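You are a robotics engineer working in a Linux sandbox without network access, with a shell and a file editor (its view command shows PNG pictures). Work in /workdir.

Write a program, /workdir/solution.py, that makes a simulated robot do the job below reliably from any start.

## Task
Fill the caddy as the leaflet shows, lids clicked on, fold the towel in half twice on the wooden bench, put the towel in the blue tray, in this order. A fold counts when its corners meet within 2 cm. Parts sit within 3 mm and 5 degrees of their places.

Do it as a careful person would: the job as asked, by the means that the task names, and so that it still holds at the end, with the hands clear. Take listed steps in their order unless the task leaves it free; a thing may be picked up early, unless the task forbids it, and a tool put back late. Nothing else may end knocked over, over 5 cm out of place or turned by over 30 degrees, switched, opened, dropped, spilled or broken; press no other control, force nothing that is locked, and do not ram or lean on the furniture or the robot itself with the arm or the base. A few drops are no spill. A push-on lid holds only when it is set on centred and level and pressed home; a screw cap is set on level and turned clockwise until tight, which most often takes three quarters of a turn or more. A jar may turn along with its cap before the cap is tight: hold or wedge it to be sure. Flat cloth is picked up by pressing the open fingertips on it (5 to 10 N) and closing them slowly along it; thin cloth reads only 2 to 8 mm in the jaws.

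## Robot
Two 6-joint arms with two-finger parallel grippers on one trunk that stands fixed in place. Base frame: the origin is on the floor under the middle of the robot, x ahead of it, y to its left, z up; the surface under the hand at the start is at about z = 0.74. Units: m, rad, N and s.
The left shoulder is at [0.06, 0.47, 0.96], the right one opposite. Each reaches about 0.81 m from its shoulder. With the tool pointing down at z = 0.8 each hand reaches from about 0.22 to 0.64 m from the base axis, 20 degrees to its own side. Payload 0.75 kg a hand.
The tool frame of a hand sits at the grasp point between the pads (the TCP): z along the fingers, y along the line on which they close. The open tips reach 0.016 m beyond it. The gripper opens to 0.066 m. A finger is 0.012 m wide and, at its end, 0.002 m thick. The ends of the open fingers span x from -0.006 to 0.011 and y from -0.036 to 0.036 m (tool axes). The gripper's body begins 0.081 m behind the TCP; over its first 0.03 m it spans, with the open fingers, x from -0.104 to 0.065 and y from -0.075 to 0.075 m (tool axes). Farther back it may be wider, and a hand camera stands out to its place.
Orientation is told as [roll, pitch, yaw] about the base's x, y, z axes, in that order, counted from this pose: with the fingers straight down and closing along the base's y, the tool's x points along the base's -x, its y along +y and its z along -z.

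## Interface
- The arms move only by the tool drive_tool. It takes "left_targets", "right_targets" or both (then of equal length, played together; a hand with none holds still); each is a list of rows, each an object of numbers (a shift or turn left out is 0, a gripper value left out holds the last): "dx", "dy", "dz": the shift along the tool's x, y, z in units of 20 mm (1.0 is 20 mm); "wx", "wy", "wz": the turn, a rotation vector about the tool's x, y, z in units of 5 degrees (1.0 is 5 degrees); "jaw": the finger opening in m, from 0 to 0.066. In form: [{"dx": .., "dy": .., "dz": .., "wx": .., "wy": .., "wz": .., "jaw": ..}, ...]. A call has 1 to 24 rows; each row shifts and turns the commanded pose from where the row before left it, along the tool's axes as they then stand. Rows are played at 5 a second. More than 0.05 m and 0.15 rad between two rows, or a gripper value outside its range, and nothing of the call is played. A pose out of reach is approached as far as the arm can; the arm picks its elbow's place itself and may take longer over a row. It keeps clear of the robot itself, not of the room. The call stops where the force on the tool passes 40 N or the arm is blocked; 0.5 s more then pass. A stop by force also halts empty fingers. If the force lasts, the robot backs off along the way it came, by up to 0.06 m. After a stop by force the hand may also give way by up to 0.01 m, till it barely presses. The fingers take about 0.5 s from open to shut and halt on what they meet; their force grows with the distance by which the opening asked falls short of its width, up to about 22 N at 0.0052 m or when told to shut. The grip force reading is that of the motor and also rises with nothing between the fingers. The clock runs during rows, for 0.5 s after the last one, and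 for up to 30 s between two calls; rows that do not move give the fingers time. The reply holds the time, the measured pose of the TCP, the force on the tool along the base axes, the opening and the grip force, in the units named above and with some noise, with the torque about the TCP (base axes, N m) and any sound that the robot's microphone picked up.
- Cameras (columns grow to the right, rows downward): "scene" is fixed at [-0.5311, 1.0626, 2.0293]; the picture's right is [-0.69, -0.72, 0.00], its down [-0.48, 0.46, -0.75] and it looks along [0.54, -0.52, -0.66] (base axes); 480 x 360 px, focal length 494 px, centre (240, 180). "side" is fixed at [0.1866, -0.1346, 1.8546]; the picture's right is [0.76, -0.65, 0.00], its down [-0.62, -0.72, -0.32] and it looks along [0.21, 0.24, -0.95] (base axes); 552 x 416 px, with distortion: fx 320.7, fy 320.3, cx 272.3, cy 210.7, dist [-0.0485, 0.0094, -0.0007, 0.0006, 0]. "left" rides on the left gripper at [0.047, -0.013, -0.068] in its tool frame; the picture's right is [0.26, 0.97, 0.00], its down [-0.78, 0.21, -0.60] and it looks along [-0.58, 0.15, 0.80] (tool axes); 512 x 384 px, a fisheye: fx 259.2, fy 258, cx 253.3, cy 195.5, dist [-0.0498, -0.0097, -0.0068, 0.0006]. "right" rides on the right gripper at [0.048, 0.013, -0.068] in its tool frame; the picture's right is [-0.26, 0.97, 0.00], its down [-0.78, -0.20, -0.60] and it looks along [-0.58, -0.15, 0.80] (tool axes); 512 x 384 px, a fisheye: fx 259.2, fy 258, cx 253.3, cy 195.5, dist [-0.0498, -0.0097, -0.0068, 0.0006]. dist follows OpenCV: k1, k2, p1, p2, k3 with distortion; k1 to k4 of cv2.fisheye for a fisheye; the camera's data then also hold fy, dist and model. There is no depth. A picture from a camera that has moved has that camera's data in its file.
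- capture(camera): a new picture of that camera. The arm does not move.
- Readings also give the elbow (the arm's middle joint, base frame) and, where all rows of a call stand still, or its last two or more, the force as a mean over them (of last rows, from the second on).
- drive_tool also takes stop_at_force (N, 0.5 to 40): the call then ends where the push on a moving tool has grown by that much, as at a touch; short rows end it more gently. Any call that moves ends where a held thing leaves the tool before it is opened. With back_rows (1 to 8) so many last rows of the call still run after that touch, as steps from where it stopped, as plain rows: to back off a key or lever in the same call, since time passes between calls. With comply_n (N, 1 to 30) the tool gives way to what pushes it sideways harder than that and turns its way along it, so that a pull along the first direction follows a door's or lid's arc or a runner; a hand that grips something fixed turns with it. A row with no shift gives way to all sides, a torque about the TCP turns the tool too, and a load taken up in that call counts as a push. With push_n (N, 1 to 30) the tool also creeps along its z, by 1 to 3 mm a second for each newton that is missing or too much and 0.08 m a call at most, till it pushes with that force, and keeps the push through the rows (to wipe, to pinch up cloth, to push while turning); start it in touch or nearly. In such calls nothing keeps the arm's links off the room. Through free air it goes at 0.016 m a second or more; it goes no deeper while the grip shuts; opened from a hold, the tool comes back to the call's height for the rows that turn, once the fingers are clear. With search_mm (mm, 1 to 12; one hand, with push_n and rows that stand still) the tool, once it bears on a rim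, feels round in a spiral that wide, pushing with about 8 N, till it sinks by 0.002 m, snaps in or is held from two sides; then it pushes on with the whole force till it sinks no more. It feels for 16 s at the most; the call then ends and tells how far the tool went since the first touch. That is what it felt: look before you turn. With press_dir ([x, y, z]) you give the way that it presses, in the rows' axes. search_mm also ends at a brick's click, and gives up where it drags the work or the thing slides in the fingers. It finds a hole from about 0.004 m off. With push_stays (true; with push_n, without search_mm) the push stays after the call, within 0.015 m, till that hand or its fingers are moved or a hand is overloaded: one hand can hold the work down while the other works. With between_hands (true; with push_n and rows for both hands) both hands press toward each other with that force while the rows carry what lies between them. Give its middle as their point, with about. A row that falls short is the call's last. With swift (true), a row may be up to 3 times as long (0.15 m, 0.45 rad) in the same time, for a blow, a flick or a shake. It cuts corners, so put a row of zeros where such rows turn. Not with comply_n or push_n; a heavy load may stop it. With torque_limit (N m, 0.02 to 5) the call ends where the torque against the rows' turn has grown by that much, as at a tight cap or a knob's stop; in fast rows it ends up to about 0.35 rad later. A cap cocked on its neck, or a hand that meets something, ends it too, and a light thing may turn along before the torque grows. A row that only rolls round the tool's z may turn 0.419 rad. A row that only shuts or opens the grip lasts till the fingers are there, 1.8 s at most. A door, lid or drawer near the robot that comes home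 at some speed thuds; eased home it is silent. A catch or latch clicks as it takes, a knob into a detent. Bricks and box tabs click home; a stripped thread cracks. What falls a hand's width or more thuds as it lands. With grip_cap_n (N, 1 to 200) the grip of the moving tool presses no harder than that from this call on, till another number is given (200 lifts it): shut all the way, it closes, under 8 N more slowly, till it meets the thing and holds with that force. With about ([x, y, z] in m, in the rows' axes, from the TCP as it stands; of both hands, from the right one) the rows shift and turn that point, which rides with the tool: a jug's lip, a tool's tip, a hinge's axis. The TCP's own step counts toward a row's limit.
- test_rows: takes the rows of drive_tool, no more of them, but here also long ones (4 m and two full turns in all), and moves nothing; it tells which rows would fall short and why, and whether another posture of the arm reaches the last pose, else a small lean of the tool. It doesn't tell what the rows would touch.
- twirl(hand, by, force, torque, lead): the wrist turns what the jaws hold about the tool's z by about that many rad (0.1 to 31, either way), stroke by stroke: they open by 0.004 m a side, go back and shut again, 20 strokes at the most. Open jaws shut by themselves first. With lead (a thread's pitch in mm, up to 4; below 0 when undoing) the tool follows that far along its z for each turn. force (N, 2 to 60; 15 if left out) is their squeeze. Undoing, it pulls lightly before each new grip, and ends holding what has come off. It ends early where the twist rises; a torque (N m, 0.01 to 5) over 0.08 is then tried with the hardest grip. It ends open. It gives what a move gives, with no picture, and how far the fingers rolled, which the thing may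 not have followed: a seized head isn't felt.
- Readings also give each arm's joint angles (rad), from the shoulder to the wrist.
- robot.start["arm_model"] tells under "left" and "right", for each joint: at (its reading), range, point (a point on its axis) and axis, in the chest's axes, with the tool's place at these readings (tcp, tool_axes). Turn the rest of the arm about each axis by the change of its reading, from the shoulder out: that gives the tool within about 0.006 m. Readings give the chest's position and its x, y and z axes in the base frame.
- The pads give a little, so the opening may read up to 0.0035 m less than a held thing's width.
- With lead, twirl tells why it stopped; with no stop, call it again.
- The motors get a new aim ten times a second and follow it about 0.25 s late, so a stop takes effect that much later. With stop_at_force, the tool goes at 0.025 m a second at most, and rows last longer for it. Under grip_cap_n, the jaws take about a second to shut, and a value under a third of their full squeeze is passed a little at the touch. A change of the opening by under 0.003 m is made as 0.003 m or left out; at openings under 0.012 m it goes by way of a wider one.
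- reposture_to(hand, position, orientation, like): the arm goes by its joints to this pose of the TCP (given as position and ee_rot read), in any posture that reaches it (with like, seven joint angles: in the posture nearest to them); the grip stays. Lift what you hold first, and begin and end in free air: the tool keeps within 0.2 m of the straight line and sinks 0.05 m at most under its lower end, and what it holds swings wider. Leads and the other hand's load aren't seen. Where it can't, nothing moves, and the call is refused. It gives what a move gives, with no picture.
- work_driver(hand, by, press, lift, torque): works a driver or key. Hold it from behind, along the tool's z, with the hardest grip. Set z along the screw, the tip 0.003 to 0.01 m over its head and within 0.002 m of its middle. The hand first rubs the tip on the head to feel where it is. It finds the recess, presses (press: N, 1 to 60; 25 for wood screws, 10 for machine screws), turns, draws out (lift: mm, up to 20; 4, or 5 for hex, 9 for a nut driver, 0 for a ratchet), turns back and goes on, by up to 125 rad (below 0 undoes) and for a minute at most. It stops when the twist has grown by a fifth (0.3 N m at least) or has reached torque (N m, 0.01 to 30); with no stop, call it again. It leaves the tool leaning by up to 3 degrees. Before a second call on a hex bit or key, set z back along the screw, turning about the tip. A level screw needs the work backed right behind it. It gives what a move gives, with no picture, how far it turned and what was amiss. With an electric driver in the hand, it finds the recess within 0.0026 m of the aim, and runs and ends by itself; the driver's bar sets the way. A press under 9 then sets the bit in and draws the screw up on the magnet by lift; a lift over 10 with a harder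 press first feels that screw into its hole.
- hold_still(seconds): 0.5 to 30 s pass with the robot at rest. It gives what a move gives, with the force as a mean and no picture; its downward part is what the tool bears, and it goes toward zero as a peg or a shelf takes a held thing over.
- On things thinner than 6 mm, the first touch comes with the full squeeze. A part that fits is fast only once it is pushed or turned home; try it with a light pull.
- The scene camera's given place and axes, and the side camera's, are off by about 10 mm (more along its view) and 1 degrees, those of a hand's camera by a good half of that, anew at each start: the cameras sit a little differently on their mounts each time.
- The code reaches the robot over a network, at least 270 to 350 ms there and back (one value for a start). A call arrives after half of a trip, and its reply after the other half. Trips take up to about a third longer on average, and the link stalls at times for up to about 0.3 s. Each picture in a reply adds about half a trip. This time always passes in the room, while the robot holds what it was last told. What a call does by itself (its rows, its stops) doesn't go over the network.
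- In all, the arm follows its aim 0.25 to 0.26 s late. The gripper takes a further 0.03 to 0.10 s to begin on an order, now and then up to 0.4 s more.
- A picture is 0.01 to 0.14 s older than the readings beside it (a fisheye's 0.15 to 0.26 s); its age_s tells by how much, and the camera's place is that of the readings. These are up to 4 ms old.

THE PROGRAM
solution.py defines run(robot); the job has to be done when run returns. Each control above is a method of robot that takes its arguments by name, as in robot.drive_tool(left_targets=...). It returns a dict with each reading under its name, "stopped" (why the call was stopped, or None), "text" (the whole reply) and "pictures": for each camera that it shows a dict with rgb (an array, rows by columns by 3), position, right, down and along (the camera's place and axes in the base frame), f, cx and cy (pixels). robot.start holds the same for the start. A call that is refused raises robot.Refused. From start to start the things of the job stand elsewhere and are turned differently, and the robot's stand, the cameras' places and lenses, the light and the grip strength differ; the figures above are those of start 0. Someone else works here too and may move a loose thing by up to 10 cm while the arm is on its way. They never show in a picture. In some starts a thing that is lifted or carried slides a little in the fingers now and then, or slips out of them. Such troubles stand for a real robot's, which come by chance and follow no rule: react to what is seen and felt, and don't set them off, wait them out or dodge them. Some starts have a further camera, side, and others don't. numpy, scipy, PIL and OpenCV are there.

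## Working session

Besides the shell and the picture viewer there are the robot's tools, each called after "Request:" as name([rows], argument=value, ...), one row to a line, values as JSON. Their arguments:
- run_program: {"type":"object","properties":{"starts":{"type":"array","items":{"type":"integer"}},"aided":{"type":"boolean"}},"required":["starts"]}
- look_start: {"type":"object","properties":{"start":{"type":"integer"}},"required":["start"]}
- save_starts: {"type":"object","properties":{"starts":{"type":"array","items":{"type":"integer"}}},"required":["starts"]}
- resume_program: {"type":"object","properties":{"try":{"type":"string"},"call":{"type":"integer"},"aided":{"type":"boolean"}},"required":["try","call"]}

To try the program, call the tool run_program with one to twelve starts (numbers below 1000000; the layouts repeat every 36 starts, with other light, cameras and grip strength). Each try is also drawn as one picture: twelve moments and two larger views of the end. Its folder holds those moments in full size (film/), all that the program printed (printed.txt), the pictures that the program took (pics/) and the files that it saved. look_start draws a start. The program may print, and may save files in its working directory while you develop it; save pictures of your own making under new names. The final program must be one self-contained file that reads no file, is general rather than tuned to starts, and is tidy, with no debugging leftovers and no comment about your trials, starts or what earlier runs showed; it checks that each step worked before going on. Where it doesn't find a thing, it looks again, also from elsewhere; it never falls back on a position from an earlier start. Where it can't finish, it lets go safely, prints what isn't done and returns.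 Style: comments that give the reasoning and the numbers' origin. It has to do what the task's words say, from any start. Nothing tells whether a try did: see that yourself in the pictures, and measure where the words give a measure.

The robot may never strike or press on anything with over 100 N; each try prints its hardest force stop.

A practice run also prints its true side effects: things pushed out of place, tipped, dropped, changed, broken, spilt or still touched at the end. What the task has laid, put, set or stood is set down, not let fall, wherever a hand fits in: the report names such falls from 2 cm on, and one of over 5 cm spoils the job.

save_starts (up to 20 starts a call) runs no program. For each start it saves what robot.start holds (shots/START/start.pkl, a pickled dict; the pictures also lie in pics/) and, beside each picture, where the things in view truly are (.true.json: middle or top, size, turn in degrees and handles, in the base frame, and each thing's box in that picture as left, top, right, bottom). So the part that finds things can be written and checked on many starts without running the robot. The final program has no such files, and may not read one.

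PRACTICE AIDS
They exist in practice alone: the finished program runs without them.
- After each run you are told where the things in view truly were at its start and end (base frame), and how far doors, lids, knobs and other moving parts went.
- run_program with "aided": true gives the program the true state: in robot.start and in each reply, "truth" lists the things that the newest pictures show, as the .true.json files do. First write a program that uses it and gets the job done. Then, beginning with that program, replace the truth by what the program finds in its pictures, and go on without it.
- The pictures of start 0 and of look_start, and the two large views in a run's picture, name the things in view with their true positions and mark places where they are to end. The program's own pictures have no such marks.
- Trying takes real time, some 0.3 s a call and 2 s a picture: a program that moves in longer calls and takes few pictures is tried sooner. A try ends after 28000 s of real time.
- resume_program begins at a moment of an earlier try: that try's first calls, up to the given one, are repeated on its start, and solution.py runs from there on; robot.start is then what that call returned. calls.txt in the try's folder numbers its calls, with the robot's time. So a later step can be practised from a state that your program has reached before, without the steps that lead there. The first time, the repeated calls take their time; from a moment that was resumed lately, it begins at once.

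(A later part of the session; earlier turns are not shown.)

```bash
cd /workdir && cat src/b_calib.py src/c_shapes.py src/d_find.py
```

```text
# ---------------------------------------------------------------- calibration on the bench's edges

# The bench top measures 0.68 by 1.30 m and stands square to the robot, its middle within 0.1 m of the place below.
BENCH_HALF = np.array([0.34, 0.65, 0])
BENCH_MIDDLE = np.array([0.56, 0.03, BENCH_Z])
OUTWARD = np.array([[-1.0, 0, 0], [0, 1, 0], [0, -1, 0]])    # its back edge lies in shadow


def bench_edges(view):
    """For each edge of the bench that the view shows: its outward way and pixels along it."""
    wood = grow(grow(view.is_wood(), -2), 2)
    inner = np.argwhere(grow(wood, -2))[::23, ::-1]
    rim = np.argwhere(wood & ~grow(wood, -1) & ~grow(view.hidden, 4))[:, ::-1]
    rim = rim[(rim > 5).all(1) & (rim < np.array(wood.shape[::-1]) - 6).all(1)]
    rim, inner = (pixels[view.camera.rays(pixels)[:, 2] < -0.3] for pixels in (rim, inner))
    rim_rays, inner_rays, places = view.camera.rays(rim), view.camera.rays(inner), view.camera.on_plane(rim)
    slack = 0.11 + 0.4 * np.linalg.norm(places - view.camera.position, axis=1) ** 2   # 6 degrees, seen aslant
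    smooth = cv2.GaussianBlur(view.rgb.astype(np.float32), (0, 0), 0.8)
    pick = np.random.default_rng(0)
    for outward in OUTWARD:
        near = np.flatnonzero(np.abs((places - BENCH_MIDDLE) @ outward - BENCH_HALF @ np.abs(outward)) < slack)
        if len(near) < 60:
            continue
        # A straight edge and the camera span a plane. Try those through pairs of rim pixels: the bench's
        # edge runs about the right way, has many rim pixels on it and next to no wood beyond it.
        normals = unit(np.cross(*rim_rays[pick.choice(near, (2, 800))]))
        normals *= np.sign(normals @ outward)[:, None]
        square = unit(normals * [1, 1, 0]) @ outward > math.cos(16 * DEG)
        on = np.abs(normals @ rim_rays[near].T) < 0.005
        score = on.sum(1) * square * ((normals @ inner_rays.T > 0.01).mean(1) < 0.01)
        if score.max() < 60:
            continue
        chosen = near[on[np.argmax(score)]]
        chosen = chosen[np.argsort(places[chosen] @ np.cross(outward, UP))]
        chosen = chosen[np.linspace(0, len(chosen) - 1, 16).astype(int)]
        # The mask ends a little early, as colours blur: go on to the steepest change.
        across = unit(view.camera.project(view.camera.position + rim_rays[chosen] + normals[np.argmax(score)] * 0.01)
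                      - rim[chosen])
        steps = np.arange(-2, 4.6, 0.25)
        profile = sample(smooth, rim[chosen, None] + across[:, None] * steps[:, None])
        change = np.linalg.norm(profile[:, 4:] - profile[:, :-4], axis=-1)
        yield outward, rim[chosen] + across * steps[2:-2][np.argmax(change, 1), None]


def calibrate(views):
    """Finds each arm's wrist error from views of the bench's edges. Returns the bench's middle."""
    arms = list(dict.fromkeys(view.arm for view in views))
    whose = [arms.index(view.arm) for view in views]
    seen = [(i, outward, ray) for i, view in enumerate(views)
            for outward, pixels in bench_edges(view) for ray in view.arm.mount.rays(pixels)]
    index, outward, rays = (np.array(column) for column in zip(*seen))
    spins = np.array([view.arm.wrist_axes(view.joints) for view in views])
    positions, readings = (np.array([view.reading[k] for view in views]) for k in (0, 1))
    mounts = np.array([view.arm.mount.position for view in views])
    size = 2 + 6 * len(arms)

    # The unknowns count in their expected sizes: the bench's place 0.1 m, wrist offsets 3 degrees,
    # the mount's turn 0.5 degrees, and a single view's own error 0.6 degrees and 2 mm.
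    def unpack(x):
        per_arm, per_view = x[2:size].reshape(-1, 6), x[size:].reshape(-1, 6)
        return (BENCH_MIDDLE + np.r_[x[:2], 0] * 0.1, per_arm[:, :3] * 3 * DEG, per_arm[:, 3:] * 0.5 * DEG,
                per_view[:, :3] * 0.6 * DEG, per_view[:, 3:] * 0.002)

    def tool_turns(wrists, strays):
        first, second, third = (turns(spins[:, k] * wrists[whose, k, None]) for k in range(3))
        return turns(strays) @ first @ second @ third @ readings

    def residuals(x):
        middle, wrists, twists, strays, shifts = unpack(x)
        axes = tool_turns(wrists, strays)
        eyes = (positions + shifts + np.einsum('nij,nj->ni', axes, mounts))[index]
        gap = ((middle - eyes) * outward).sum(1) + np.abs(outward) @ BENCH_HALF
        normals = unit(outward * (eyes[:, 2:] - BENCH_Z) + UP * gap[:, None])
        miss = np.einsum('nij,nj,ni->n', (axes @ turns(twists)[whose])[index], rays, normals) / 0.004
        return np.r_[x, miss / (1 + (miss / limit) ** 2) ** 0.45]

    x = np.zeros(size + 6 * len(views))
    for limit in (30, 6, 2):    # pixels; ever less weight for what lies far off
        x = least_squares(residuals, x, method='lm', ftol=1e-3).x
    middle, wrists, twists, strays, _ = unpack(x)
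    for arm, wrist, twist in zip(arms, wrists, twists):
        arm.wrist_error, arm.mount = wrist, arm.mount.moved(twist=twist)
        arm.wood = np.median([view.wood for view in views if view.arm is arm], 0)
        arm.goal = arm.position, arm.axes
    for view, axes in zip(views, tool_turns(wrists, strays)):
        view.place(axes)
    calibrate.debug = x[size:].reshape(-1, 6), residuals(x)[len(x):], index, outward, twists  #D
    return middle


# Where the left hand looks from (the right one mirrors it): place, yaw and lean. Between them they show
# the whole working area and two edges of the bench, with each wrist joint turned differently.
LOOKOUTS = [((0.30, 0.22, 1.06), -10, -10), ((0.32, 0.38, 1.02), -40, 0), ((0.47, 0.28, 1.03), -100, 0)]


def survey(rig, shift=(0, 0, 0)):
    """Looks over the bench with both hands and calibrates them on the way. Returns the views."""
    views = []
    for place, yaw, lean in LOOKOUTS:
        rig.play({arm: arm.path((np.add(place, shift) * [1, arm.side, 1], tool_axes(yaw * DEG * arm.side, lean * DEG)),
                                jaw=OPEN, rest=2) for arm in rig.arms})
        rig.robot.tag='cal'  #D
        views += [rig.look(arm) for arm in rig.arms]
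    rig.bench = calibrate(views)
    return views


# ---------------------------------------------------------------- the rigid things and their edges

class Solid:
    """A rigid thing: the middle of its foot, and its axes with z up through it."""

    def __init__(self, foot, axes=np.eye(3)):
        self.foot, self.axes = np.array(foot, float), axes

    def local(self, points):
        return (points - self.foot) @ self.axes

    def world(self, points):
        return np.asarray(points) @ self.axes.T + self.foot

    def at(self, foot, axes=None):
        twin = copy.copy(self)
        twin.foot, twin.axes = np.array(foot, float), either(axes, self.axes)
        return twin

    def gap(self, points):
        """About how far these points are from the surface; negative inside."""
        return self.local_gap(self.local(points))


def circle(radius, z, angles):
    """Points of a level circle, and its direction at each."""
    cos, sin, zero = np.cos(angles), np.sin(angles), np.zeros(len(angles))
    return np.c_[radius * cos, radius * sin, zero + z], np.c_[-sin, cos, zero]


def line(start, end, spacing=0.003):
    """Points along a straight edge, and its direction at each."""
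    start, end = np.array(start, float), np.array(end, float)
    count = max(1, round(np.linalg.norm(end - start) / spacing))
    return start + (end - start) * (np.arange(count)[:, None] + 0.5) / count, np.tile(unit(end - start), (count, 1))


# Outlines from the foot up: height and radius (mm), and the paint from there on. Fitted to close-up pictures.
BOTTLE = [(0, 18.5, 'body'), (1.5, 20, 'body'), (51, 20, 'white'), (73.3, 20, 'body'), (78, 20, 'body'),
          (84, 18.7, 'body'), (89.2, 15.7, 'body'), (89.3, 11.9, 'white'), (100.5, 11.9, 'white'), (100.6, 5, 'white'),
          (118, 2, 'white')]
SHAKER = [(0, 18, 'body'), (2, 20, 'body'), (28.5, 20, 'white'), (51, 20, 'body'), (55, 20, 'body'), (56, 19, 'body'),
          (56.1, 16.7, 'white'), (62.5, 16.7, 'white'), (64, 15.2, 'white')]
BOTTLE_LID = [(0, 15.05, 'body'), (33.2, 15.05, 'body'), (33.7, 14.55, 'body')]
SHAKER_LID = [(0, 20.3, 'body'), (12.9, 20.3, 'body'), (14.4, 18.8, 'body')]


class Part(Solid):
    """A bottle, shaker or lid: a turned shape."""

    def __init__(self, name, outline, colour):
        super().__init__([0, 0, BENCH_Z])
        self.name, self.colour = name, colour
        self.levels, self.radii = np.array([row[:2] for row in outline], float).T / 1000
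        self.paints = [colour if row[2] == 'body' else row[2] for row in outline]
        self.height, self.radius = self.levels[-1], self.radii.max()
        self.slopes = np.diff(self.radii) / np.diff(self.levels)

    def local_gap(self, points):
        radius, z = np.hypot(points[..., 0], points[..., 1])[..., None], points[..., 2:]
        within = np.clip(z, self.levels[:-1], self.levels[1:])
        out = radius - self.radii[:-1] - self.slopes * (within - self.levels[:-1])
        return np.where(within == z, out / np.hypot(1, self.slopes), np.hypot(np.maximum(out, 0), z - within)).min(-1)

    def edges(self, eye):
        """The outline as seen from the eye, and the borders between paints (all in the part's axes)."""
        distance, bearing = math.hypot(*eye[:2]), angle_of(eye)
        # A stretch faces the eye at those angles from the eye's bearing whose cosine is over this limit.
        limits = (self.radii[:-1] + self.slopes * (eye[2] - self.levels[:-1])) / distance
        found = []
        for k in np.flatnonzero((np.abs(limits) < 1) & (np.diff(self.levels) > 0.002)):
            for angle in bearing + np.array([-1, 1]) * math.acos(limits[k]):
                found.append(line(*(along(angle) * self.radii[i] + UP * self.levels[i] for i in (k, k + 1))))
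        limits = np.r_[np.sign(eye[2]) * 2, limits, np.sign(self.height - eye[2]) * 2]    # with the foot and the top
        for k, (z, radius) in enumerate(zip(self.levels, self.radii)):
            angles = np.linspace(-math.pi, math.pi, max(4, round(radius * 2100)), endpoint=False)
            below, above = np.cos(angles) > limits[k], np.cos(angles) > limits[k + 1]
            shown = (below != above) | (below & (k > 0 and self.paints[k] != self.paints[k - 1]))
            found.append(circle(radius, z, bearing + angles[shown]))
        return found

    def hull(self):
        """Points all over its outside."""
        levels = np.unique(np.r_[self.levels, np.arange(0, self.height, 0.015)])
        return np.vstack([circle(np.interp(z, self.levels, self.radii), z, np.arange(16) * 22.5 * DEG)[0] for z in levels])

    def marks(self):
        """Points that show a paint (weight above 0) or must not, with the x axis towards the eye."""
        near, sides = np.array([-38, 0, 38]) * DEG, np.array([-90, 90]) * DEG
        inside, outside = [], [(circle(self.radius + 0.006, 0, np.zeros(1))[0], self.colour)]
        for k in np.flatnonzero((np.diff(self.levels) > 0.009) & (self.radii[1:] > 0.01)):
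            for z in np.linspace(self.levels[k], self.levels[k + 1], 5)[[1, 3]]:
                inside.append((circle(self.radii[k], z, near)[0], self.paints[k]))
                outside.append((circle(self.radii[k] + 0.006, z, sides)[0], self.paints[k]))
        if self.radii[-1] > 0.01:
            inside.append((circle(self.radii[-1] * 0.7, self.height, np.arange(6) * 60 * DEG)[0], self.paints[-1]))
            outside.append((circle(self.radius + 0.006, self.height, np.array([130, 180, 230]) * DEG)[0], self.paints[-1]))
        return [(points, paint, weight * len(points) / sum(len(mark[0]) for mark in marks))
                for marks, weight in ((inside, 1.0), (outside, -0.5)) for points, paint in marks]


class Caddy(Solid):
    """A block with four holes. Its x axis points away from the side that has the label."""
    HALF, TOP, FLOOR, PITCH, HOLE = 0.066, 0.030, 0.008, 0.031, 0.021
    HOLES = np.array([[1, 1, 0], [1, -1, 0], [-1, 1, 0], [-1, -1, 0]]) * PITCH + UP * FLOOR
    LABEL = np.array([-HALF, 0.043, 0.0255])    # its upper left corner; it is 17 mm high
    name = 'caddy'

    def local_gap(self, points):
        x, y, z = np.abs(points[..., 0]), np.abs(points[..., 1]), points[..., 2]
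        block = np.maximum(np.maximum(x, y) - self.HALF, z - self.TOP)
        return np.maximum(block, np.minimum(self.HOLE - np.hypot(x - self.PITCH, y - self.PITCH), z - self.FLOOR))

    def edges(self, eye):
        found = []
        for quarter in range(4):
            way, other = along(quarter * 90 * DEG), along((quarter + 1) * 90 * DEG)
            middle = way * self.HALF + UP * self.TOP
            facing = unit(eye - middle) @ way
            if facing < 0 or quarter != 2:
                found.append(line(middle - other * 0.054, middle + other * 0.054, 0.004))     # the corners are rounded
            elif facing > 0.2:      # the label's upper border outshines the edge above it
                found.append(line(self.LABEL, self.LABEL * [1, -1, 1], 0.004))
            points, ways = circle(self.HOLE, self.TOP, np.arange(0, 360, 10) * DEG)
            found.append((points + (way + other) * self.PITCH, ways))
        return found

    def hull(self):
        return np.mgrid[-self.HALF:self.HALF:12j, -self.HALF:self.HALF:12j, self.TOP:1].reshape(3, -1).T

    def marks(self):
        def square(half, z):
            return np.array([about_z(quarter * 90 * DEG) @ [half, y, z] for quarter in range(4) for y in (-0.04, 0, 0.04)])
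        holes = np.vstack([circle(0.015, self.TOP - self.FLOOR, np.arange(5) * 72 * DEG)[0] + hole for hole in self.HOLES])
        top = np.vstack([square(0.059, self.TOP), square(0.0, self.TOP)])
        return [(top, 'caddy', 0.7), (top, 'hollow', -0.25), (holes, 'hollow', 0.3), (square(0.075, self.TOP), 'caddy', -0.25)]


class FilledCaddy(Caddy):
    """The caddy and the parts that stand in it, which are given in its axes, as one thing."""

    def __init__(self, caddy, inside):
        super().__init__(caddy.foot, caddy.axes)
        self.inside = inside

    def local_gap(self, points):
        return np.min([super().local_gap(points), *(part.gap(points) for part in self.inside)], 0)

    def edges(self, eye):
        return super().edges(eye) + [(part.world(points), ways) for part in self.inside
                                     for points, ways in part.edges(part.local(eye))]

    def hull(self):
        return np.vstack([super().hull(), *(part.world(part.hull()) for part in self.inside)])

    def pieces(self):
        """The bare caddy and then each part, where they stand."""
        return [Caddy(self.foot, self.axes), *(part.at(self.world(part.foot), self.axes) for part in self.inside)]


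class Leaflet(Solid):
    """A sheet that stands like a tent, its ridge along y."""
    DEPTH, HALF, HEIGHT = 0.0965, 0.21, 0.265
    name = 'leaflet'

    def local_gap(self, points):
        slope = unit(np.array([self.HEIGHT, self.DEPTH]))
        roof = (np.abs(points[..., 0]) - self.DEPTH) * slope[0] + points[..., 2] * slope[1]
        return np.maximum(np.maximum(roof, points[..., 2] - self.HEIGHT), np.abs(points[..., 1]) - self.HALF)

    def front(self, y, share):
        return [self.DEPTH * (share - 1), y, self.HEIGHT * share]

    def edges(self, eye):
        corners = [self.front(side * self.HALF, share) for side, share in ((1, 1), (1, 0), (-1, 0), (-1, 1))]
        return [line(a, b, 0.01) for a, b in zip(corners, corners[1:])]

    def hull(self):
        front = np.array([self.front(y, share) for y in np.linspace(-1, 1, 15) * self.HALF for share in np.linspace(0, 1, 24)])
        return np.vstack([front, front * [-1, 1, 1]])

    def marks(self):
        ends, across = (-self.HALF, self.HALF), np.linspace(-0.19, 0.19, 9)
        paper = ([self.front(y * 0.96, share) for y in ends for share in (0.05, 0.15, 0.3, 0.5, 0.7, 0.9)]
                 + [self.front(y, share) for y in across for share in (0.04, 0.5)])
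        bench = [[x, y * 1.07, 0] for y in ends for x in np.linspace(-0.1, 0, 5)] + [[-0.108, y, 0] for y in across]
        return [(np.array(paper), 'white', 0.5), (np.array(paper), 'wood', -0.5), (np.array(bench), 'wood', 0.5)]


def unblocked(points, eye, solids, margin):
    """Which of the points the eye sees past these solids, each taken as so much larger."""
    reach = np.geomspace(0.002, 0.25, 40)[:, None]
    rays = points[:, None] + unit(eye - points)[:, None] * reach
    clear = np.ones(len(points), bool)
    for solid in solids:
        clear &= solid.gap(rays).min(1) > margin
    return clear


def shown_edges(view, solid, others):
    """The solid's edge points that the view shows, as pixels, their normals and the points themselves."""
    camera = view.camera
    points, ways = (np.vstack(column) for column in zip(*solid.edges(solid.local(camera.position))))
    points, ways = solid.world(points), ways @ solid.axes.T
    pixels = camera.project(points)
    shown = sample(view.clear, pixels, cv2.BORDER_CONSTANT) > 0.99
    shown[shown] = (unblocked(points[shown], camera.position, [solid], -0.0002)
                    & unblocked(points[shown], camera.position, others, 0.0015))
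    normals = unit(camera.project(points + ways * 1e-4) - pixels)[:, ::-1] * [1, -1]
    return pixels[shown], normals[shown], points[shown]


def fit(view, solid, others, shift, twist, axes=np.eye(3), pivot=None):
    """The solid moved so that its edges lie on those of the picture, and the share of them that then do.

    shift and twist tell how far off its place (m) and turn (rad) may be, along and about the given axes.
    """
    spread = np.r_[shift, twist]
    pivot = solid.foot if pivot is None else pivot

    def moved(x):
        rotation = turn(axes @ (x[3:] * spread[3:]))
        return solid.at(pivot + axes @ (x[:3] * spread[:3]) + rotation @ (solid.foot - pivot), rotation @ solid.axes)

    def linearised(x):
        pixels, normals, points = shown_edges(view, moved(x), others)
        steps = np.concatenate([np.tile(axes.T[:, None], (1, len(points), 1)), np.cross(axes.T[:, None], points - pivot)])
        return pixels, normals, (view.camera.project(points + steps * 1e-4) - pixels) * (spread / 1e-4)[:, None, None]

    pixels, normals, slopes = linearised(np.zeros(6))
    if len(pixels) < 20:
        return solid, 0.0
    # First many random poses, to find the one that has the most contrast across its edges.
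    x = np.zeros(6)
    for scale in (1.0, 0.3):
        tries = x + np.random.default_rng(0).normal(size=(1500, 6)) * scale
        tensor = sample(view.contrast, pixels + np.einsum('tk,kni->tni', tries, slopes))
        across = np.einsum('tnk,nk->tn', tensor, normals[:, [0, 0, 1]] * normals[:, [0, 1, 1]] * [1, 2, 1])
        x = tries[np.argmax(np.sqrt(np.maximum(across, 0)).mean(1) * (1 - 0.004 * (tries ** 2).sum(1)))]
    # Then each point goes to the steepest change of colour near it.
    for span in (3.0, 2.0, 1.5, 1.5):
        pixels, normals, slopes = linearised(x)
        if len(pixels) < 20:
            return solid, 0.0
        steps = np.arange(-span - 1.25, span + 1.26, 0.25)
        profile = sample(view.smooth, pixels[:, None] + normals[:, None] * steps[:, None])
        change = np.linalg.norm(profile[:, 8:] - profile[:, :-8], axis=-1)
        peak = np.argmax(change[:, 1:-1], 1) + 1
        before, top, after = (change[np.arange(len(peak)), peak + k] for k in (-1, 0, 1))
        misses = steps[4:-4][peak] + 0.125 * np.clip((after - before) / (2 * top - before - after + 1e-6), -1, 1)
        sure = (top >= before) & (top >= after) & (top > 5)
        matrix, step = np.einsum('kni,ni->nk', slopes, normals), np.zeros(6)
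        for _ in range(4):      # neighbouring points err alike, so all together count as 40
            weights = sure * np.minimum(top / 20, 1) / (1 + ((misses - matrix @ step) / (span / 3)) ** 2)
            weights = weights * min(1, 40 / len(pixels)) / 0.4 ** 2
            step = np.linalg.solve(matrix.T * weights @ matrix + np.eye(6), matrix.T * weights @ misses - x)
        x = x + step
    fit.debug = pixels, normals, misses - matrix @ step, sure, x  #D
    return moved(x), np.mean(sure & (np.abs(misses - matrix @ step) < 0.8))


# ---------------------------------------------------------------- finding the rigid things

def likeness(view, solid, feet, bearings):
    """How well the view's paints match the solid, standing at each of these places: 1.5 at best, 0 if unseen."""
    cos, sin = np.cos(bearings)[:, None], np.sin(bearings)[:, None]
    total = 0.0
    for points, paint, weight in solid.marks():
        x, y, z = points.T
        places = feet[:, None] + np.dstack([x * cos - y * sin, x * sin + y * cos, z + 0 * cos])
        total = total + weight * view.at(places, view.paints[paint]).mean(1)
    return total


def places_round(middle, slack, step):
    xs, ys = (np.arange(-round(side / step), round(side / step) + 1) * step for side in np.broadcast_to(slack, 2))
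    return np.array([[x, y, 0] for x in xs for y in ys]) + middle


def settle_on_edges(views, scores, solid, others, slack, swing=0.0):
    """Fits the solid in the two views that match it best. Returns it upright on the bench, or None."""
    fits = [fit(views[i], solid, others, (slack, slack, 0.002), (0.01, 0.01, swing + 1e-4))
            for i in np.argsort(scores)[::-1][:2] if scores[i] > 0.45]
    fits = [found for found, share in fits if share > 0.55]
    settle_on_edges.debug = np.round(scores, 1), len(fits)  #D
    if not fits:
        return None
    return solid.at(at_height(np.mean([found.foot for found in fits], 0), BENCH_Z), about_z(angle_of(fits[0].axes[:, 0])))


def find_block(views, guess, slack, swing):
    """The caddy or the leaflet, up to so far from the guess and turned by up to so much; or None."""
    for step, twist in ((0.012, 7 * DEG), (0.003, 2 * DEG)):
        feet = places_round(guess.foot, slack, step)
        bearings = angle_of(guess.axes[:, 0]) + np.arange(-round(swing / twist), round(swing / twist) + 1) * twist
        feet, bearings = np.repeat(feet, len(bearings), 0), np.tile(bearings, len(feet))
        scores = np.array([likeness(view, guess, feet, bearings) for view in views])
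        best = np.argmax(np.maximum(scores, -0.2).sum(0))
        guess, slack, swing = guess.at(feet[best], about_z(bearings[best])), step, twist
    return settle_on_edges(views, scores[:, best], guess, [], 0.004, 2 * DEG)


def find_part(views, part, others, middle, slack):
    """The part, standing on the bench up to so far from the middle and clear of the other things; or None."""
    feet = places_round(at_height(middle, BENCH_Z), slack, 0.004)
    for other in others:
        feet = feet[other.gap(feet + UP * 0.004) > part.radius - 0.008]
    # Only places where some view shows the body's paint are worth the full test.
    low = feet + UP * min(part.height * 0.7, 0.02)
    feet = feet[np.any([view.at(low + unit((view.camera.position - low) * [1, 1, 0]) * part.radius * 0.8,
                                view.paints[part.colour]) > 0 for view in views], 0)]
    if not len(feet):
        return None
    scores = []
    for view in views:
        eye = view.camera.position
        score = likeness(view, part, feet, np.arctan2(eye[1] - feet[:, 1], eye[0] - feet[:, 0]))
        scores.append(score * unblocked(feet + UP * part.height / 2, eye, others, 0.0))
    scores = np.array(scores)
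    # A view from afar is blurred and its aim less sure, so it counts less.
    nearness = np.array([np.minimum(1, 0.35 / np.linalg.norm(feet - view.camera.position, axis=1)) ** 2 for view in views])
    total = (np.where(scores > 0, scores ** 2, scores) * nearness).sum(0)
    for _ in range(3):
        best = np.argmax(total)
        found = settle_on_edges(views, scores[:, best], part.at(feet[best]), others, 0.003)
        if found and scores[:, best].max() > 0.7:
            return found
        total[np.linalg.norm(feet - feet[best], axis=1) < 0.025] = -np.inf
    return None
```

```bash
cd /workdir && sed -n 1,260p src/h_caddy.py
```

```text
# ---------------------------------------------------------------- room for the left hand

GRIP_POINT = np.array([0.003, 0, 0.008])    # the middle of the pads, in tool axes
# Boxes round the gripper's body (tool axes, mm): its rail, the bracket across it, the camera, the motor and wrist.
BODY = np.array([[[-30, -75, -111], [30, 75, -74]], [[-104, -30, -140], [65, 30, -81]],
                 [[35, -28, -95], [65, 3, -60]], [[-45, -45, -240], [45, 45, -111]]]) / 1000


def grip_pose(point, yaw, lean):
    axes = tool_axes(yaw, lean)
    return point - axes @ GRIP_POINT, axes


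def yaw_of(axes):
    return angle_of(axes[:, 1]) - 90 * DEG


def hand_gap(points, opening):
    """How far these points (tool axes) are from the hand."""
    body = np.maximum(np.maximum(BODY[:, 0] - points[:, None], points[:, None] - BODY[:, 1]), 0)
    x, y, z = points[:, 0], np.abs(points[:, 1]) - opening / 2, points[:, 2]
    levels, *bounds = FINGER[::-1].T / 1000
    x0, x1, y0, y1 = (np.interp(z, levels, bound) for bound in bounds)
    finger = np.maximum([np.maximum(x0 - x, x - x1), np.maximum(y0 - y, y - y1), z - TIP], 0)
    return np.minimum(np.linalg.norm(body, axis=2).min(1), np.linalg.norm(finger, axis=0))


def surfaces(things):
    return np.vstack([thing.world(thing.hull()) for thing in things])


def room(pose, opening, points, rise=0.0):
    """The least gap from the hand to these points or the bench, in this pose and on the way up from it."""
    position, axes = pose
    points = points[np.linalg.norm((points - position)[:, :2], axis=1) < 0.22] - position
    points = np.vstack([points - UP * z for z in np.arange(0, rise + 1e-6, 0.012)])
    lowest = position[2] + (BODY * axes[2]).min(1).sum(1).min()
    return hand_gap(points @ axes, opening).min(initial=lowest - BENCH_Z)


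def reaches(arm, position, axes, spare=SPARE_REACH):
    """Whether the arm gets to this pose with its elbow up, its wrist well bent and no joint near its end."""
    if arm.spare_reach(position, axes) < spare:
        return False
    wrist = position - axes[:, 2] * arm.hand_length - arm.shoulder
    bearing = angle_of(wrist)
    joints, reached = arm.solve(position, axes, np.array([-bearing, 0.4, 1.4, 0, 1.2, wrap(yaw_of(axes) - bearing)]))
    return (reached and math.hypot(*wrist[:2]) > 0.13 and joints[4] > 0.2 and abs(joints[3]) < 1.1
            and (arm.limits[2:, 0] + 0.12 < joints[2:]).all() and (joints[2:] < arm.limits[2:, 1] - 0.12).all()
            and not arm.meets_body(joints))


def best_yaw(arm, point, lean, usual, opening, points, rise, spare=SPARE_REACH):
    """The most room that the hand can have at this point, up to 10 mm, and the yaw nearest the usual one for it."""
    best = -1.0, None
    for aside in sorted(range(-170, 181, 10), key=abs):
        if best[0] >= 0.010 - abs(aside) * 2e-5:
            break
        position, axes = grip_pose(point, usual + aside * DEG, lean)
        merit = min(room((position, axes), opening, points, rise), 0.010) - abs(aside) * 2e-5
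        if merit > best[0] and reaches(arm, position + UP * rise, axes, spare - 0.01) and reaches(arm, position, axes, spare):
            best = merit, usual + aside * DEG
    return best


def way_over(arm, pose, points, below):
    """Poses that lead up and across to over this one, clear of the points. The load hangs so far below the TCP."""
    (start, first), (end, last) = arm.goal, pose
    # The wrist cannot roll past the way that points back at the shoulder, so it turns the other way round.
    bearings = [angle_of(position - arm.shoulder) for position in (start, end)]
    yaws = [bearing + wrap(yaw_of(axes) - bearing) for bearing, axes in zip(bearings, (first, last))]
    tilts = [turn_of(about_z(-yaw) @ axes @ TOOL_DOWN) for yaw, axes in zip(yaws, (first, last))]
    way = []
    for t in np.linspace(0, 1, 9):
        axes = about_z(yaws[0] + (yaws[1] - yaws[0]) * t) @ turn(tilts[0] + (tilts[1] - tilts[0]) * t) @ TOOL_DOWN
        way.append((start + (end - start) * t, axes))
    under = np.any([np.linalg.norm((points - position)[:, :2], axis=1) < 0.06 for position, _ in way], 0)
    level = min(max(start[2], end[2], points[under, 2].max(initial=BENCH_Z) + below + 0.018), 1.06)
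    while level < 1.05 and min(room((at_height(position, level), axes), OPEN, points) for position, axes in way) < 0.015:
        level += 0.015
    poses = []
    for position, axes in way:
        position = at_height(position, level)
        while arm.spare_reach(position, axes) < 0.002:      # higher up the arm reaches less far
            position = position - unit((position - arm.shoulder) * [1, 1, 0]) * 0.003
        poses.append((position, axes))
    return poses


# ---------------------------------------------------------------- what goes where

class Item:
    """A step of the leaflet: the part, the hole that it goes to, and how it is held and set."""

    def __init__(self, name, outline, colour, hole, grip, rise=0.0, entry=Caddy.TOP - Caddy.FLOOR):
        self.part = Part(name, outline, colour)
        self.place = Caddy.HOLES[hole] + UP * rise    # its foot when home, in the caddy's axes
        self.grip = grip        # the pads hold it this far over its foot
        self.entry = entry      # it starts to enter the hole, or to go over the neck, this far from home
        self.is_lid = rise > 0
        self.wide, self.loose = 2 * self.part.radius + 0.018, 2 * self.part.radius + 0.007    # to take it, to let it go
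        self.rise = self.part.height - grip + 0.025     # so much higher, the fingertips are clear of it
        self.home = False

    def fills(self, opening):
        return -0.004 < opening - 2 * self.part.radius < 0.002     # the pads give a little


def leaflet_steps():
    """As the leaflet shows them, with the label in front: bottles at the back, shakers, then red and blue lids."""
    return ([Item('syrup bottle', BOTTLE, 'orange', 0, 0.062), Item('oil bottle', BOTTLE, 'yellow', 1, 0.062),
             Item('sugar shaker', SHAKER, 'white', 2, 0.040), Item('cocoa shaker', SHAKER, 'brown', 3, 0.040)]
            + [Item('bottle lid', BOTTLE_LID, 'red', hole, 0.020, 0.0893, 0.0112) for hole in (0, 1)]
            + [Item('shaker lid', SHAKER_LID, 'blue', hole, 0.0115, 0.0561, 0.008) for hole in (2, 3)])


def label_share(view, caddy, others):
    """How much of the caddy's front is white where the label belongs; None if the view doesn't show that."""
    points = caddy.world([[-caddy.HALF, y, z] for y in np.linspace(-0.04, 0.04, 15) for z in (0.012, 0.017, 0.022)])
    eye = view.camera.position
    pixels = view.camera.project(points)
    shown = (sample(view.clear, pixels, cv2.BORDER_CONSTANT) > 0.99) & unblocked(points, eye, others, 0.003)
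    if caddy.local(eye)[0] > -caddy.HALF or np.linalg.norm(pixels[21] - pixels[23]) < 2.0 or shown.mean() < 0.4:
        return None
    # The sides lie in shadow, so it is told by its want of colour and not by its brightness.
    return np.mean(sample(view.tint[..., 0], pixels[shown]) < 0.06)


# ---------------------------------------------------------------- filling the caddy

# The left hand's lookouts over the parts: place, yaw and lean. All are above the leaflet's ridge.
PART_LOOKOUTS = [((0.54, 0.46, 1.04), 0, 20), ((0.46, 0.50, 1.03), 0, 0), ((0.28, 0.46, 1.03), 0, 0)]
MORE_LOOKOUTS = [((0.40, 0.32, 1.03), 40, 0), ((0.56, 0.34, 1.04), 30, 15), ((0.55, 0.58, 1.04), -30, 15),
                 ((0.38, 0.60, 1.03), -30, 0)]
# Leans for a grip, best first, and the reach to be spared with each. The farthest parts need the last ones.
LEANS = ([(lean * DEG, SPARE_REACH) for lean in (15, 20, 25, 10, 30, 35, 5, 0, 40, 45, 50)]
         + [(lean * DEG, 0.004) for lean in (35, 40, 45, 50, 55, 60)])
UPRIGHT = (0.012, 0.012, 1e-4)      # how far a standing part may seem to be tilted, by the camera's error (rad)
PARTS_AREA = np.array([0.54, 0.42, BENCH_Z]), (0.36, 0.30)     # the bench's left half: middle and half sizes


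class Astray(Trouble):
    """Something isn't where it was last seen: a new look may help."""


class Filler:
    """The left hand's work on the caddy, and what it knows of the things there."""

    def __init__(self, rig):
        self.rig, self.arm, self.items = rig, rig.left, leaflet_steps()
        self.caddy = self.leaflet = None
        self.oriented = False               # whether the caddy's front is known
        self.loose = {}                     # item -> its part where it stands on the bench
        self.item = self.held = None        # what is in the hand, and its part in the tool's axes

    # -------- the things

    def things(self, but=None):
        return [*filter(None, [self.caddy, self.leaflet]), *(part for item, part in self.loose.items() if item is not but)]

    @property
    def load(self):
        """The held part where it now is."""
        return self.held.at(self.arm.position + self.arm.axes @ self.held.foot, self.arm.axes @ self.held.axes)

    @load.setter
    def load(self, part):
        self.held = part.at((part.foot - self.arm.position) @ self.arm.axes, self.arm.axes.T @ part.axes)

    def look_out(self, lookouts):
        views = []
        for place, yaw, lean in lookouts:
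            self.move((np.array(place), tool_axes(yaw * DEG, lean * DEG)), rest=2)
            self.rig.robot.tag='parts'  #D
            views.append(self.rig.look(self.arm))
            if self.item:
                views[-1].hide(surfaces([self.load]))
        return views

    def find_all(self, views):
        """Looks for the caddy and the loose parts in these views. True if all of them are there."""
        middle, slack = PARTS_AREA
        guess = either(self.caddy, FilledCaddy(Caddy(middle), [])).at(middle - AHEAD * 0.1)
        caddy = find_block(views, guess, (0.26, 0.24), 42 * DEG)
        if caddy is None:
            return False
        self.caddy, self.loose = caddy, {}
        wanted = [item for item in self.items if not item.home and item is not self.item]
        # White is the least telling paint, so the sugar comes after all that has a white label.
        for item in sorted(wanted, key=lambda item: (item.is_lid, item.part.colour == 'white')):
            part = find_part(views, item.part, self.things(), middle, slack)
            if part:
                self.loose[item] = part
        return len(self.loose) == len(wanted)

    def look_over(self, views=()):
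        """Finds everything anew, from above."""
        self.rise()
        views = [*views, *self.look_out(PART_LOOKOUTS)]
        if not self.find_all(views):
            self.find_all(views + self.look_out(MORE_LOOKOUTS))
        for t in self.things(): tell(self.rig,'found',t,0,self.rig.robot.truth)  #D

    def find_front(self):
        """Turns the caddy's axes so that the label is in front, looking at one side after the other."""
        if self.caddy is None:
            raise Astray('the caddy is nowhere to be seen')
        for quarter in (0, 2, 1, 3):
            bearing = angle_of(self.caddy.axes[:, 0]) + quarter * 90 * DEG
            caddy, share = self.caddy.at(self.caddy.foot, about_z(bearing)), None
            for aslant in (0, 45, -45, 60, -60):
                yaw, back = bearing + aslant * DEG, 0.05 + abs(aslant) / 900
                pose = grip_pose(at_height(caddy.world([-caddy.HALF, 0, 0]) - along(yaw) * back, 0.93), yaw, 10 * DEG)
                if share is None and reaches(self.arm, *pose) and room(pose, OPEN, surfaces(self.things())) > 0.02:
                    self.travel(pose)
                    self.rig.robot.tag='label'  #D
                    view, others = self.rig.look(self.arm), list(self.loose.values())
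                    found, agrees = fit(view, caddy, others, (0.004, 0.004, 0.002), (0.01, 0.01, 0.02))
                    share = label_share(view, found, others) if agrees > 0.55 else None
                    print('label',quarter,aslant,agrees,share)  #D
            if either(share, 0.0) > 0.4:
                self.caddy, self.oriented = caddy, True
                return
        raise Astray("the caddy's label is nowhere to be seen")

    # -------- moving

    def move(self, *poses, **options):
        self.follow(self.arm.path(*poses, **options))

    def follow(self, rows, free=True):
        arm, item = self.arm, self.item
        done = self.rig.play({arm: rows}, free)
        if item and not item.fills(arm.opening):
            show(self.rig,arm,'LOST')  #D
            self.item = self.held = None
            self.rig.grip([arm], [item.wide] * 3)
            raise Astray(f'the {item.part.name} slipped out of the fingers')
        if not done and 'out of reach' not in self.rig.text:
            raise Astray('the left hand met something')

    def travel(self, pose, jaw=None):
        below = -(self.arm.axes @ self.held.foot)[2] if self.item else TIP
        poses = way_over(self.arm, pose, surfaces(self.things()), below)
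        self.move(*poses, pose, step=0.03, jaw=jaw, rest=2)

    def rise(self):
        """Goes straight up, over everything on the bench."""
        position, axes = self.arm.goal
        if position[2] < 1.0:
            self.move(way_over(self.arm, (at_height(position, 1.02), axes), np.zeros((0, 3)), 0)[-1], rest=0)

    def sink(self, pose, heights):
        """Comes down to so high over the pose, step by step.

        A joint that turns back sticks for 2 to 4 mm, but steps that all go down bring the miss under 1 mm.
        """
        for height in heights:
```

```bash
cd /workdir && sed -n 261,520p src/h_caddy.py
```

```text
            for _ in range(3):
                self.move((pose[0] + UP * height, pose[1]), step=0.012)
                if self.arm.position[2] < pose[0][2] + height * 1.2 + 0.0018:
                    break

    def press(self, pose, height, push=0.0):
        """Takes the load down to so high over the pose, where it may meet something. Returns how high it stays."""
        end = pose[0] + UP * height, pose[1]
        self.follow(self.arm.path(end, step=0.005, rest=0) + [(*end, 0.0, push)] * (2 if push else 1), free=False)
        print('   press',round(height,4),push,((self.load.foot-pose[0]-pose[1]@self.held.foot)*1000).round(1),self.arm.force,self.arm.opening)  #D
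        return (self.load.foot - pose[0] - pose[1] @ self.held.foot)[2]

    def holding_over(self, foot, yaw):
        """The pose with this yaw in which the held part stands upright on that foot."""
        axes = tool_axes(yaw, self.lean)
        axes = turn(np.cross(axes @ self.held.axes[:, 2], UP)) @ axes
        return foot - axes @ self.held.foot, axes

    @property
    def lean(self):
        return math.asin(-self.held.axes[0, 2])

    # -------- taking a part

    def set_yaw(self, item, lean):
        """Room and yaw for setting the item in. The camera is best on the caddy's front side, over the low shakers."""
        point = self.caddy.world(item.place) + UP * item.grip
        others = [thing for thing in self.things(item) if thing is not self.caddy] + self.caddy.pieces()
        others = [thing for thing in others if np.linalg.norm((thing.foot - point)[:2]) > 0.01]     # but the lid's vessel
        return best_yaw(self.arm, point, lean, angle_of(self.caddy.axes[:, 0]), item.loose, surfaces(others), 0.06)

    def plan_grip(self, item):
        """Yaw and lean for taking the item, and whether it can go into the caddy in that grip."""
        arm, point, points = self.arm, self.loose[item].world(UP * item.grip), surfaces(self.things(item))
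        plans = []
        for lean, spare in LEANS:
            gap, yaw = best_yaw(arm, point, lean, angle_of(point - arm.shoulder), item.wide, points, item.rise, spare)
            if yaw is None:
                continue
            gap -= abs(lean - LEANS[0][0]) * 0.003
            strain = max(0.0, SPARE_REACH - arm.spare_reach(*grip_pose(point, yaw, lean)))
            plans.append((0.4 * (gap - strain / 5), yaw, lean, False))      # a second grip has to win some room
            if gap > 0.003 and lean < 36 * DEG:
                plans.append((min(gap, self.set_yaw(item, lean)[0] + 0.003), yaw, lean, True))
                if plans[-1][0] > 0.008:
                    break
        if not plans:
            raise Trouble(f'the {item.part.name} is out of reach')
        return max(plans)[1:]

    def pick_up(self, item, yaw, lean):
        part, others = self.loose[item], self.things(item)
        above = grip_pose(part.foot + UP * (item.grip + item.rise), yaw, lean)
        self.travel(above, item.wide)
        self.rig.robot.tag='above'  #D
        view = self.rig.look(self.arm)
        part, agrees = max((fit(view, part, others, (slack, slack, 0.003), UPRIGHT) for slack in (0.004, 0.008)),
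                           key=lambda pair: pair[1])
        tell(self.rig,'above',part,agrees)  #D
        if agrees < 0.58:   # two thirds or more of a part's edges show where it is, half at most where it isn't
            raise Astray(f'the {part.name} has moved')
        for heights in ((0.012, 0.005, 0.0), (0.025, 0.012, 0.005, 0.0), (0.025, 0.012, 0.005, 0.0)):
            self.sink(grip_pose(part.foot + UP * item.grip, yaw, lean), heights)
            self.rig.robot.tag='at'  #D
            part, agrees = fit(self.rig.look(self.arm), part, others, (0.002, 0.002, 0.0015), UPRIGHT)
            tell(self.rig,'at',part,agrees)  #D
            if agrees < 0.5:
                raise Astray(f'the {part.name} has moved')
            self.load = part
            miss = self.held.world(UP * item.grip) - GRIP_POINT
            print('   grip miss',(miss*1000).round(1))  #D
            if (np.abs(miss) < [0.002, 0.0035, 0.0028]).all():
                break
        else:
            raise Astray(f'the fingers do not get round the {part.name}')
        self.rig.grip([self.arm], [item.loose - 0.003, 0, 0, 0])
        self.item, self.held = item, self.held.at(self.held.foot - [0, miss[1], 0])     # the pads centre it
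        del self.loose[item]
        self.move((self.arm.goal[0] + UP * 0.02, None), step=0.01)

    def release(self, gap):
        """Lets go and rises. The fingers share out the gap that they have to the neighbours."""
        item, self.item, self.held = self.item, None, None
        self.rig.grip([self.arm], [item.loose + max(0.0, gap - 0.0035)] * 3)
        self.move((self.arm.goal[0] + UP * item.rise, None), step=0.015)

    def see_load(self, view):
        """Measures how the part sits in the fingers: it may have slid down or swung between the pads."""
        arm = self.arm
        fits = [fit(view, self.load, [], (0.002 * size, 0.0005, 0.003 * size), (0.012, 0.04 * size, 1e-4), arm.axes,
                    arm.position + arm.axes @ GRIP_POINT) for size in (1, 3)]
        part, agrees = fits[1] if fits[1][1] > fits[0][1] + 0.08 else fits[0]
        tell(self.rig,'held',part,agrees); before=self.held  #D
        if agrees > 0.45:
            self.load = part
        print('    slid',((self.held.foot-before.foot)*1000).round(1),round(self.lean/DEG,1),[round(f[1],2) for f in fits])  #D

    def put_down(self):
        """Stands the held part on the nearest free spot of the bench that is within easy reach."""
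        arm, item, points = self.arm, self.item, surfaces(self.things())
        # The towel lies right of y = 0.31; the bench's left edge is 0.65 m from its middle.
        spots = np.mgrid[0.32:0.66:0.02, 0.35:self.rig.bench[1] + 0.60:0.02, BENCH_Z:1].reshape(3, -1).T
        gaps = np.array([np.linalg.norm((points - spot)[:, :2], axis=1).min() for spot in spots])
        for spot in spots[np.argsort(np.linalg.norm(spots - self.load.foot, axis=1) + 8 * np.maximum(0.055 - gaps, 0))]:
            gap, yaw = best_yaw(arm, spot + UP * item.grip, self.lean, angle_of(spot - arm.shoulder), item.wide, points, 0.06)
            if gap > 0.006:
                break
        else:
            raise Trouble(f'there is no room to put the {item.part.name} down')
        self.travel(self.holding_over(spot + UP * 0.03, yaw))
        self.rig.robot.tag='park'  #D
        self.see_load(self.rig.look(arm))
        pose = self.holding_over(spot, yaw)
        self.sink(pose, (0.016, 0.010))
        for height in (0.004, 0.0, -0.004, -0.008):     # the bench's height is known to some 5 mm only
            if self.press(pose, height) > height + 0.0025:
                break
        self.loose[item] = item.part.at(at_height(self.load.foot, BENCH_Z))
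        self.press(pose, (self.load.foot - spot)[2])
        self.release(gap)

    # -------- setting it in

    def sight(self, slack):
        """Where the held part's foot belongs. One picture shows both, so the camera's own error drops out."""
        item, view = self.item, self.rig.look(self.arm)
        self.see_load(view)
        others = [self.load, *self.loose.values()]
        caddy, whole = fit(view, self.caddy, others, slack, (0.012, 0.012, 0.025))
        tell(self.rig,'caddy',caddy,whole)  #D
        # The parts have a millimetre of play in their holes, so the one thing that takes the load is fitted alone.
        place = caddy.world(item.place)
        base, *rest = sorted(caddy.pieces(), key=lambda thing: np.linalg.norm((thing.foot - place)[:2]))
        swing = 1e-4 if item.is_lid else 0.01
        found, agrees = fit(view, base, rest + others, (0.001,) * 3, (0.008, 0.008, swing), pivot=place)
        tell(self.rig,'vessel',found,agrees)  #D
        if whole < 0.42 or max(whole, agrees) < 0.56:      # in the wrong place, half of the edges agree at most
            raise Astray('the caddy has moved')
        print('   off',((self.load.foot-place)*1000).round(1),'place',place)  #D
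        return caddy, found.world(base.local(place)) if agrees > 0.5 else place

    def enter(self, place, yaw, aside):
        """Starts the part into its hole or over its neck. Returns the pose in which it is home, or None if it catches."""
        item = self.item
        # The arm gives outward when it presses, so an aim 1 mm inward is the middle of what goes in.
        aim = place - unit((place - self.arm.shoulder) * [1, 1, 0]) * 0.001 + aside
        pose = self.holding_over(aim, yaw)
        for _ in range(3):
            self.sink(pose, item.entry + np.array([0.009, 0.006, 0.003]))
            print('   gate',((self.load.foot-aim-UP*item.entry)*1000).round(1))  #D
            if np.linalg.norm((self.load.foot - aim)[:2]) < 0.0012:
                break
        depth = min(0.005, item.entry / 2)
        self.press(pose, item.entry - 0.001)
        return pose if self.press(pose, item.entry - depth) < item.entry - depth / 2 else None

    def push_home(self, pose):
        """True once a lid has clicked, which takes 6 to 16 N, or a vessel stands on its hole's floor."""
        if not self.item.is_lid:
            self.press(pose, 0.005)
            for push in (2, 6):
                if self.press(pose, 0.0, push) < 0.003:
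                    return True
            # Close to its own body the robot holds the hand back. What is well in its hole slides home by itself.
            return self.arm.force[2] < 6 and self.press(pose, 0.0) < 0.010
        for push in (4, 10, 16, 22):
            if 'snap' not in self.rig.text:
                self.press(pose, 0.0, push)
        return 'snap' in self.rig.text

    def check_home(self, item, place):
        for _ in range(3):
            self.rig.robot.tag='after'  #D
            part, agrees = fit(self.rig.look(self.arm), item.part.at(place), self.things(), (0.004, 0.004, 0.003), UPRIGHT)
            tell(self.rig,'after',part,agrees)  #D
            if agrees > 0.45:
                item.home = True
                self.caddy.inside = self.caddy.inside + [item.part.at(item.place)]
                return
            self.move((self.arm.goal[0] + UP * 0.015, None), jaw=OPEN, rest=2)     # a finger may still be on it
        raise Astray(f'the {part.name} has not stayed in its place')

    def set_in(self):
        item = self.item
        gap, yaw = self.set_yaw(item, self.lean)
        print('set',gap,yaw and np.degrees(yaw))  #D
        if gap < 0.001:
            return self.put_down()
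        # The first look is from over everything in the caddy, in case that has been moved.
        self.caddy = self.caddy.at(at_height(self.caddy.foot, BENCH_Z))
        place = self.caddy.world(item.place)
        level = max(place[2] + item.entry + 0.035, surfaces([self.caddy])[:, 2].max() + 0.018)
        self.travel(self.holding_over(at_height(place, level), yaw))
        self.rig.robot.tag='over'  #D
        caddy, place = self.sight((0.006, 0.006, 0.003))
        self.caddy = caddy.at(caddy.foot, about_z(angle_of(caddy.axes[:, 0])))
        for attempt in range(6):
            self.sink(self.holding_over(place + UP * item.entry, yaw), (0.022, 0.013))
            caddy, place = self.sight((0.004, 0.004, 0.002))
            # A picture tells little of the distance, so the height stays as first seen.
            self.caddy = caddy.at(at_height(caddy.foot, self.caddy.foot[2]), about_z(angle_of(caddy.axes[:, 0])))
            pose = self.enter(place, yaw, along(attempt * 2.4) * 0.0012 * (attempt > 1))
            if pose and self.push_home(pose):
                self.press(pose, (self.load.foot - place)[2])   # eases off, so that the hand doesn't jerk on opening
                self.release(gap)
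                return self.check_home(item, place)
            print('CAUGHT')  #D
            self.follow(self.arm.path((self.arm.goal[0] + UP * (item.entry + 0.01 - (self.load.foot - place)[2]), None),
                                      step=0.008), free=False)
        self.put_down()

    # -------- the whole step

    def keep_trying(self, step, done):
        """Repeats the step until it is done, looking everything over whenever something has gone astray."""
        trouble = None
        for _ in range(8):
            try:
                if trouble:
                    self.look_over()
                    trouble = None
                step()
            except Astray as error:
                print('ASTRAY',error)  #D
                trouble = error
            if done():
                return
        raise either(trouble, Trouble('a part does not go home'))

    def bring(self, item):
        if self.item is None:
            if item not in self.loose:
                raise Astray(f'the {item.part.name} is nowhere to be seen')
            yaw, lean, direct = self.plan_grip(item)
            print('plan',item.part.name,self.loose[item].foot,round(yaw/DEG),round(lean/DEG),direct,self.rig.robot.last['t'])  #D
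            self.pick_up(item, yaw, lean)
            if not direct:
                return self.put_down()
        self.set_in()

    def get_bearings(self, views):
        """Finds the leaflet, the caddy and the parts, and which way round the caddy stands."""
        self.leaflet = find_block(views, Leaflet(self.rig.bench + [0.2, 0.02, 0]), (0.15, 0.2), 21 * DEG)
        self.look_over(views[::2])
        self.keep_trying(self.find_front, lambda: self.oriented)

    def fill(self):
        self.get_bearings(survey(self.rig))
        for item in self.items:
            self.keep_trying(lambda: self.bring(item), lambda: item.home)
        self.rise()
```

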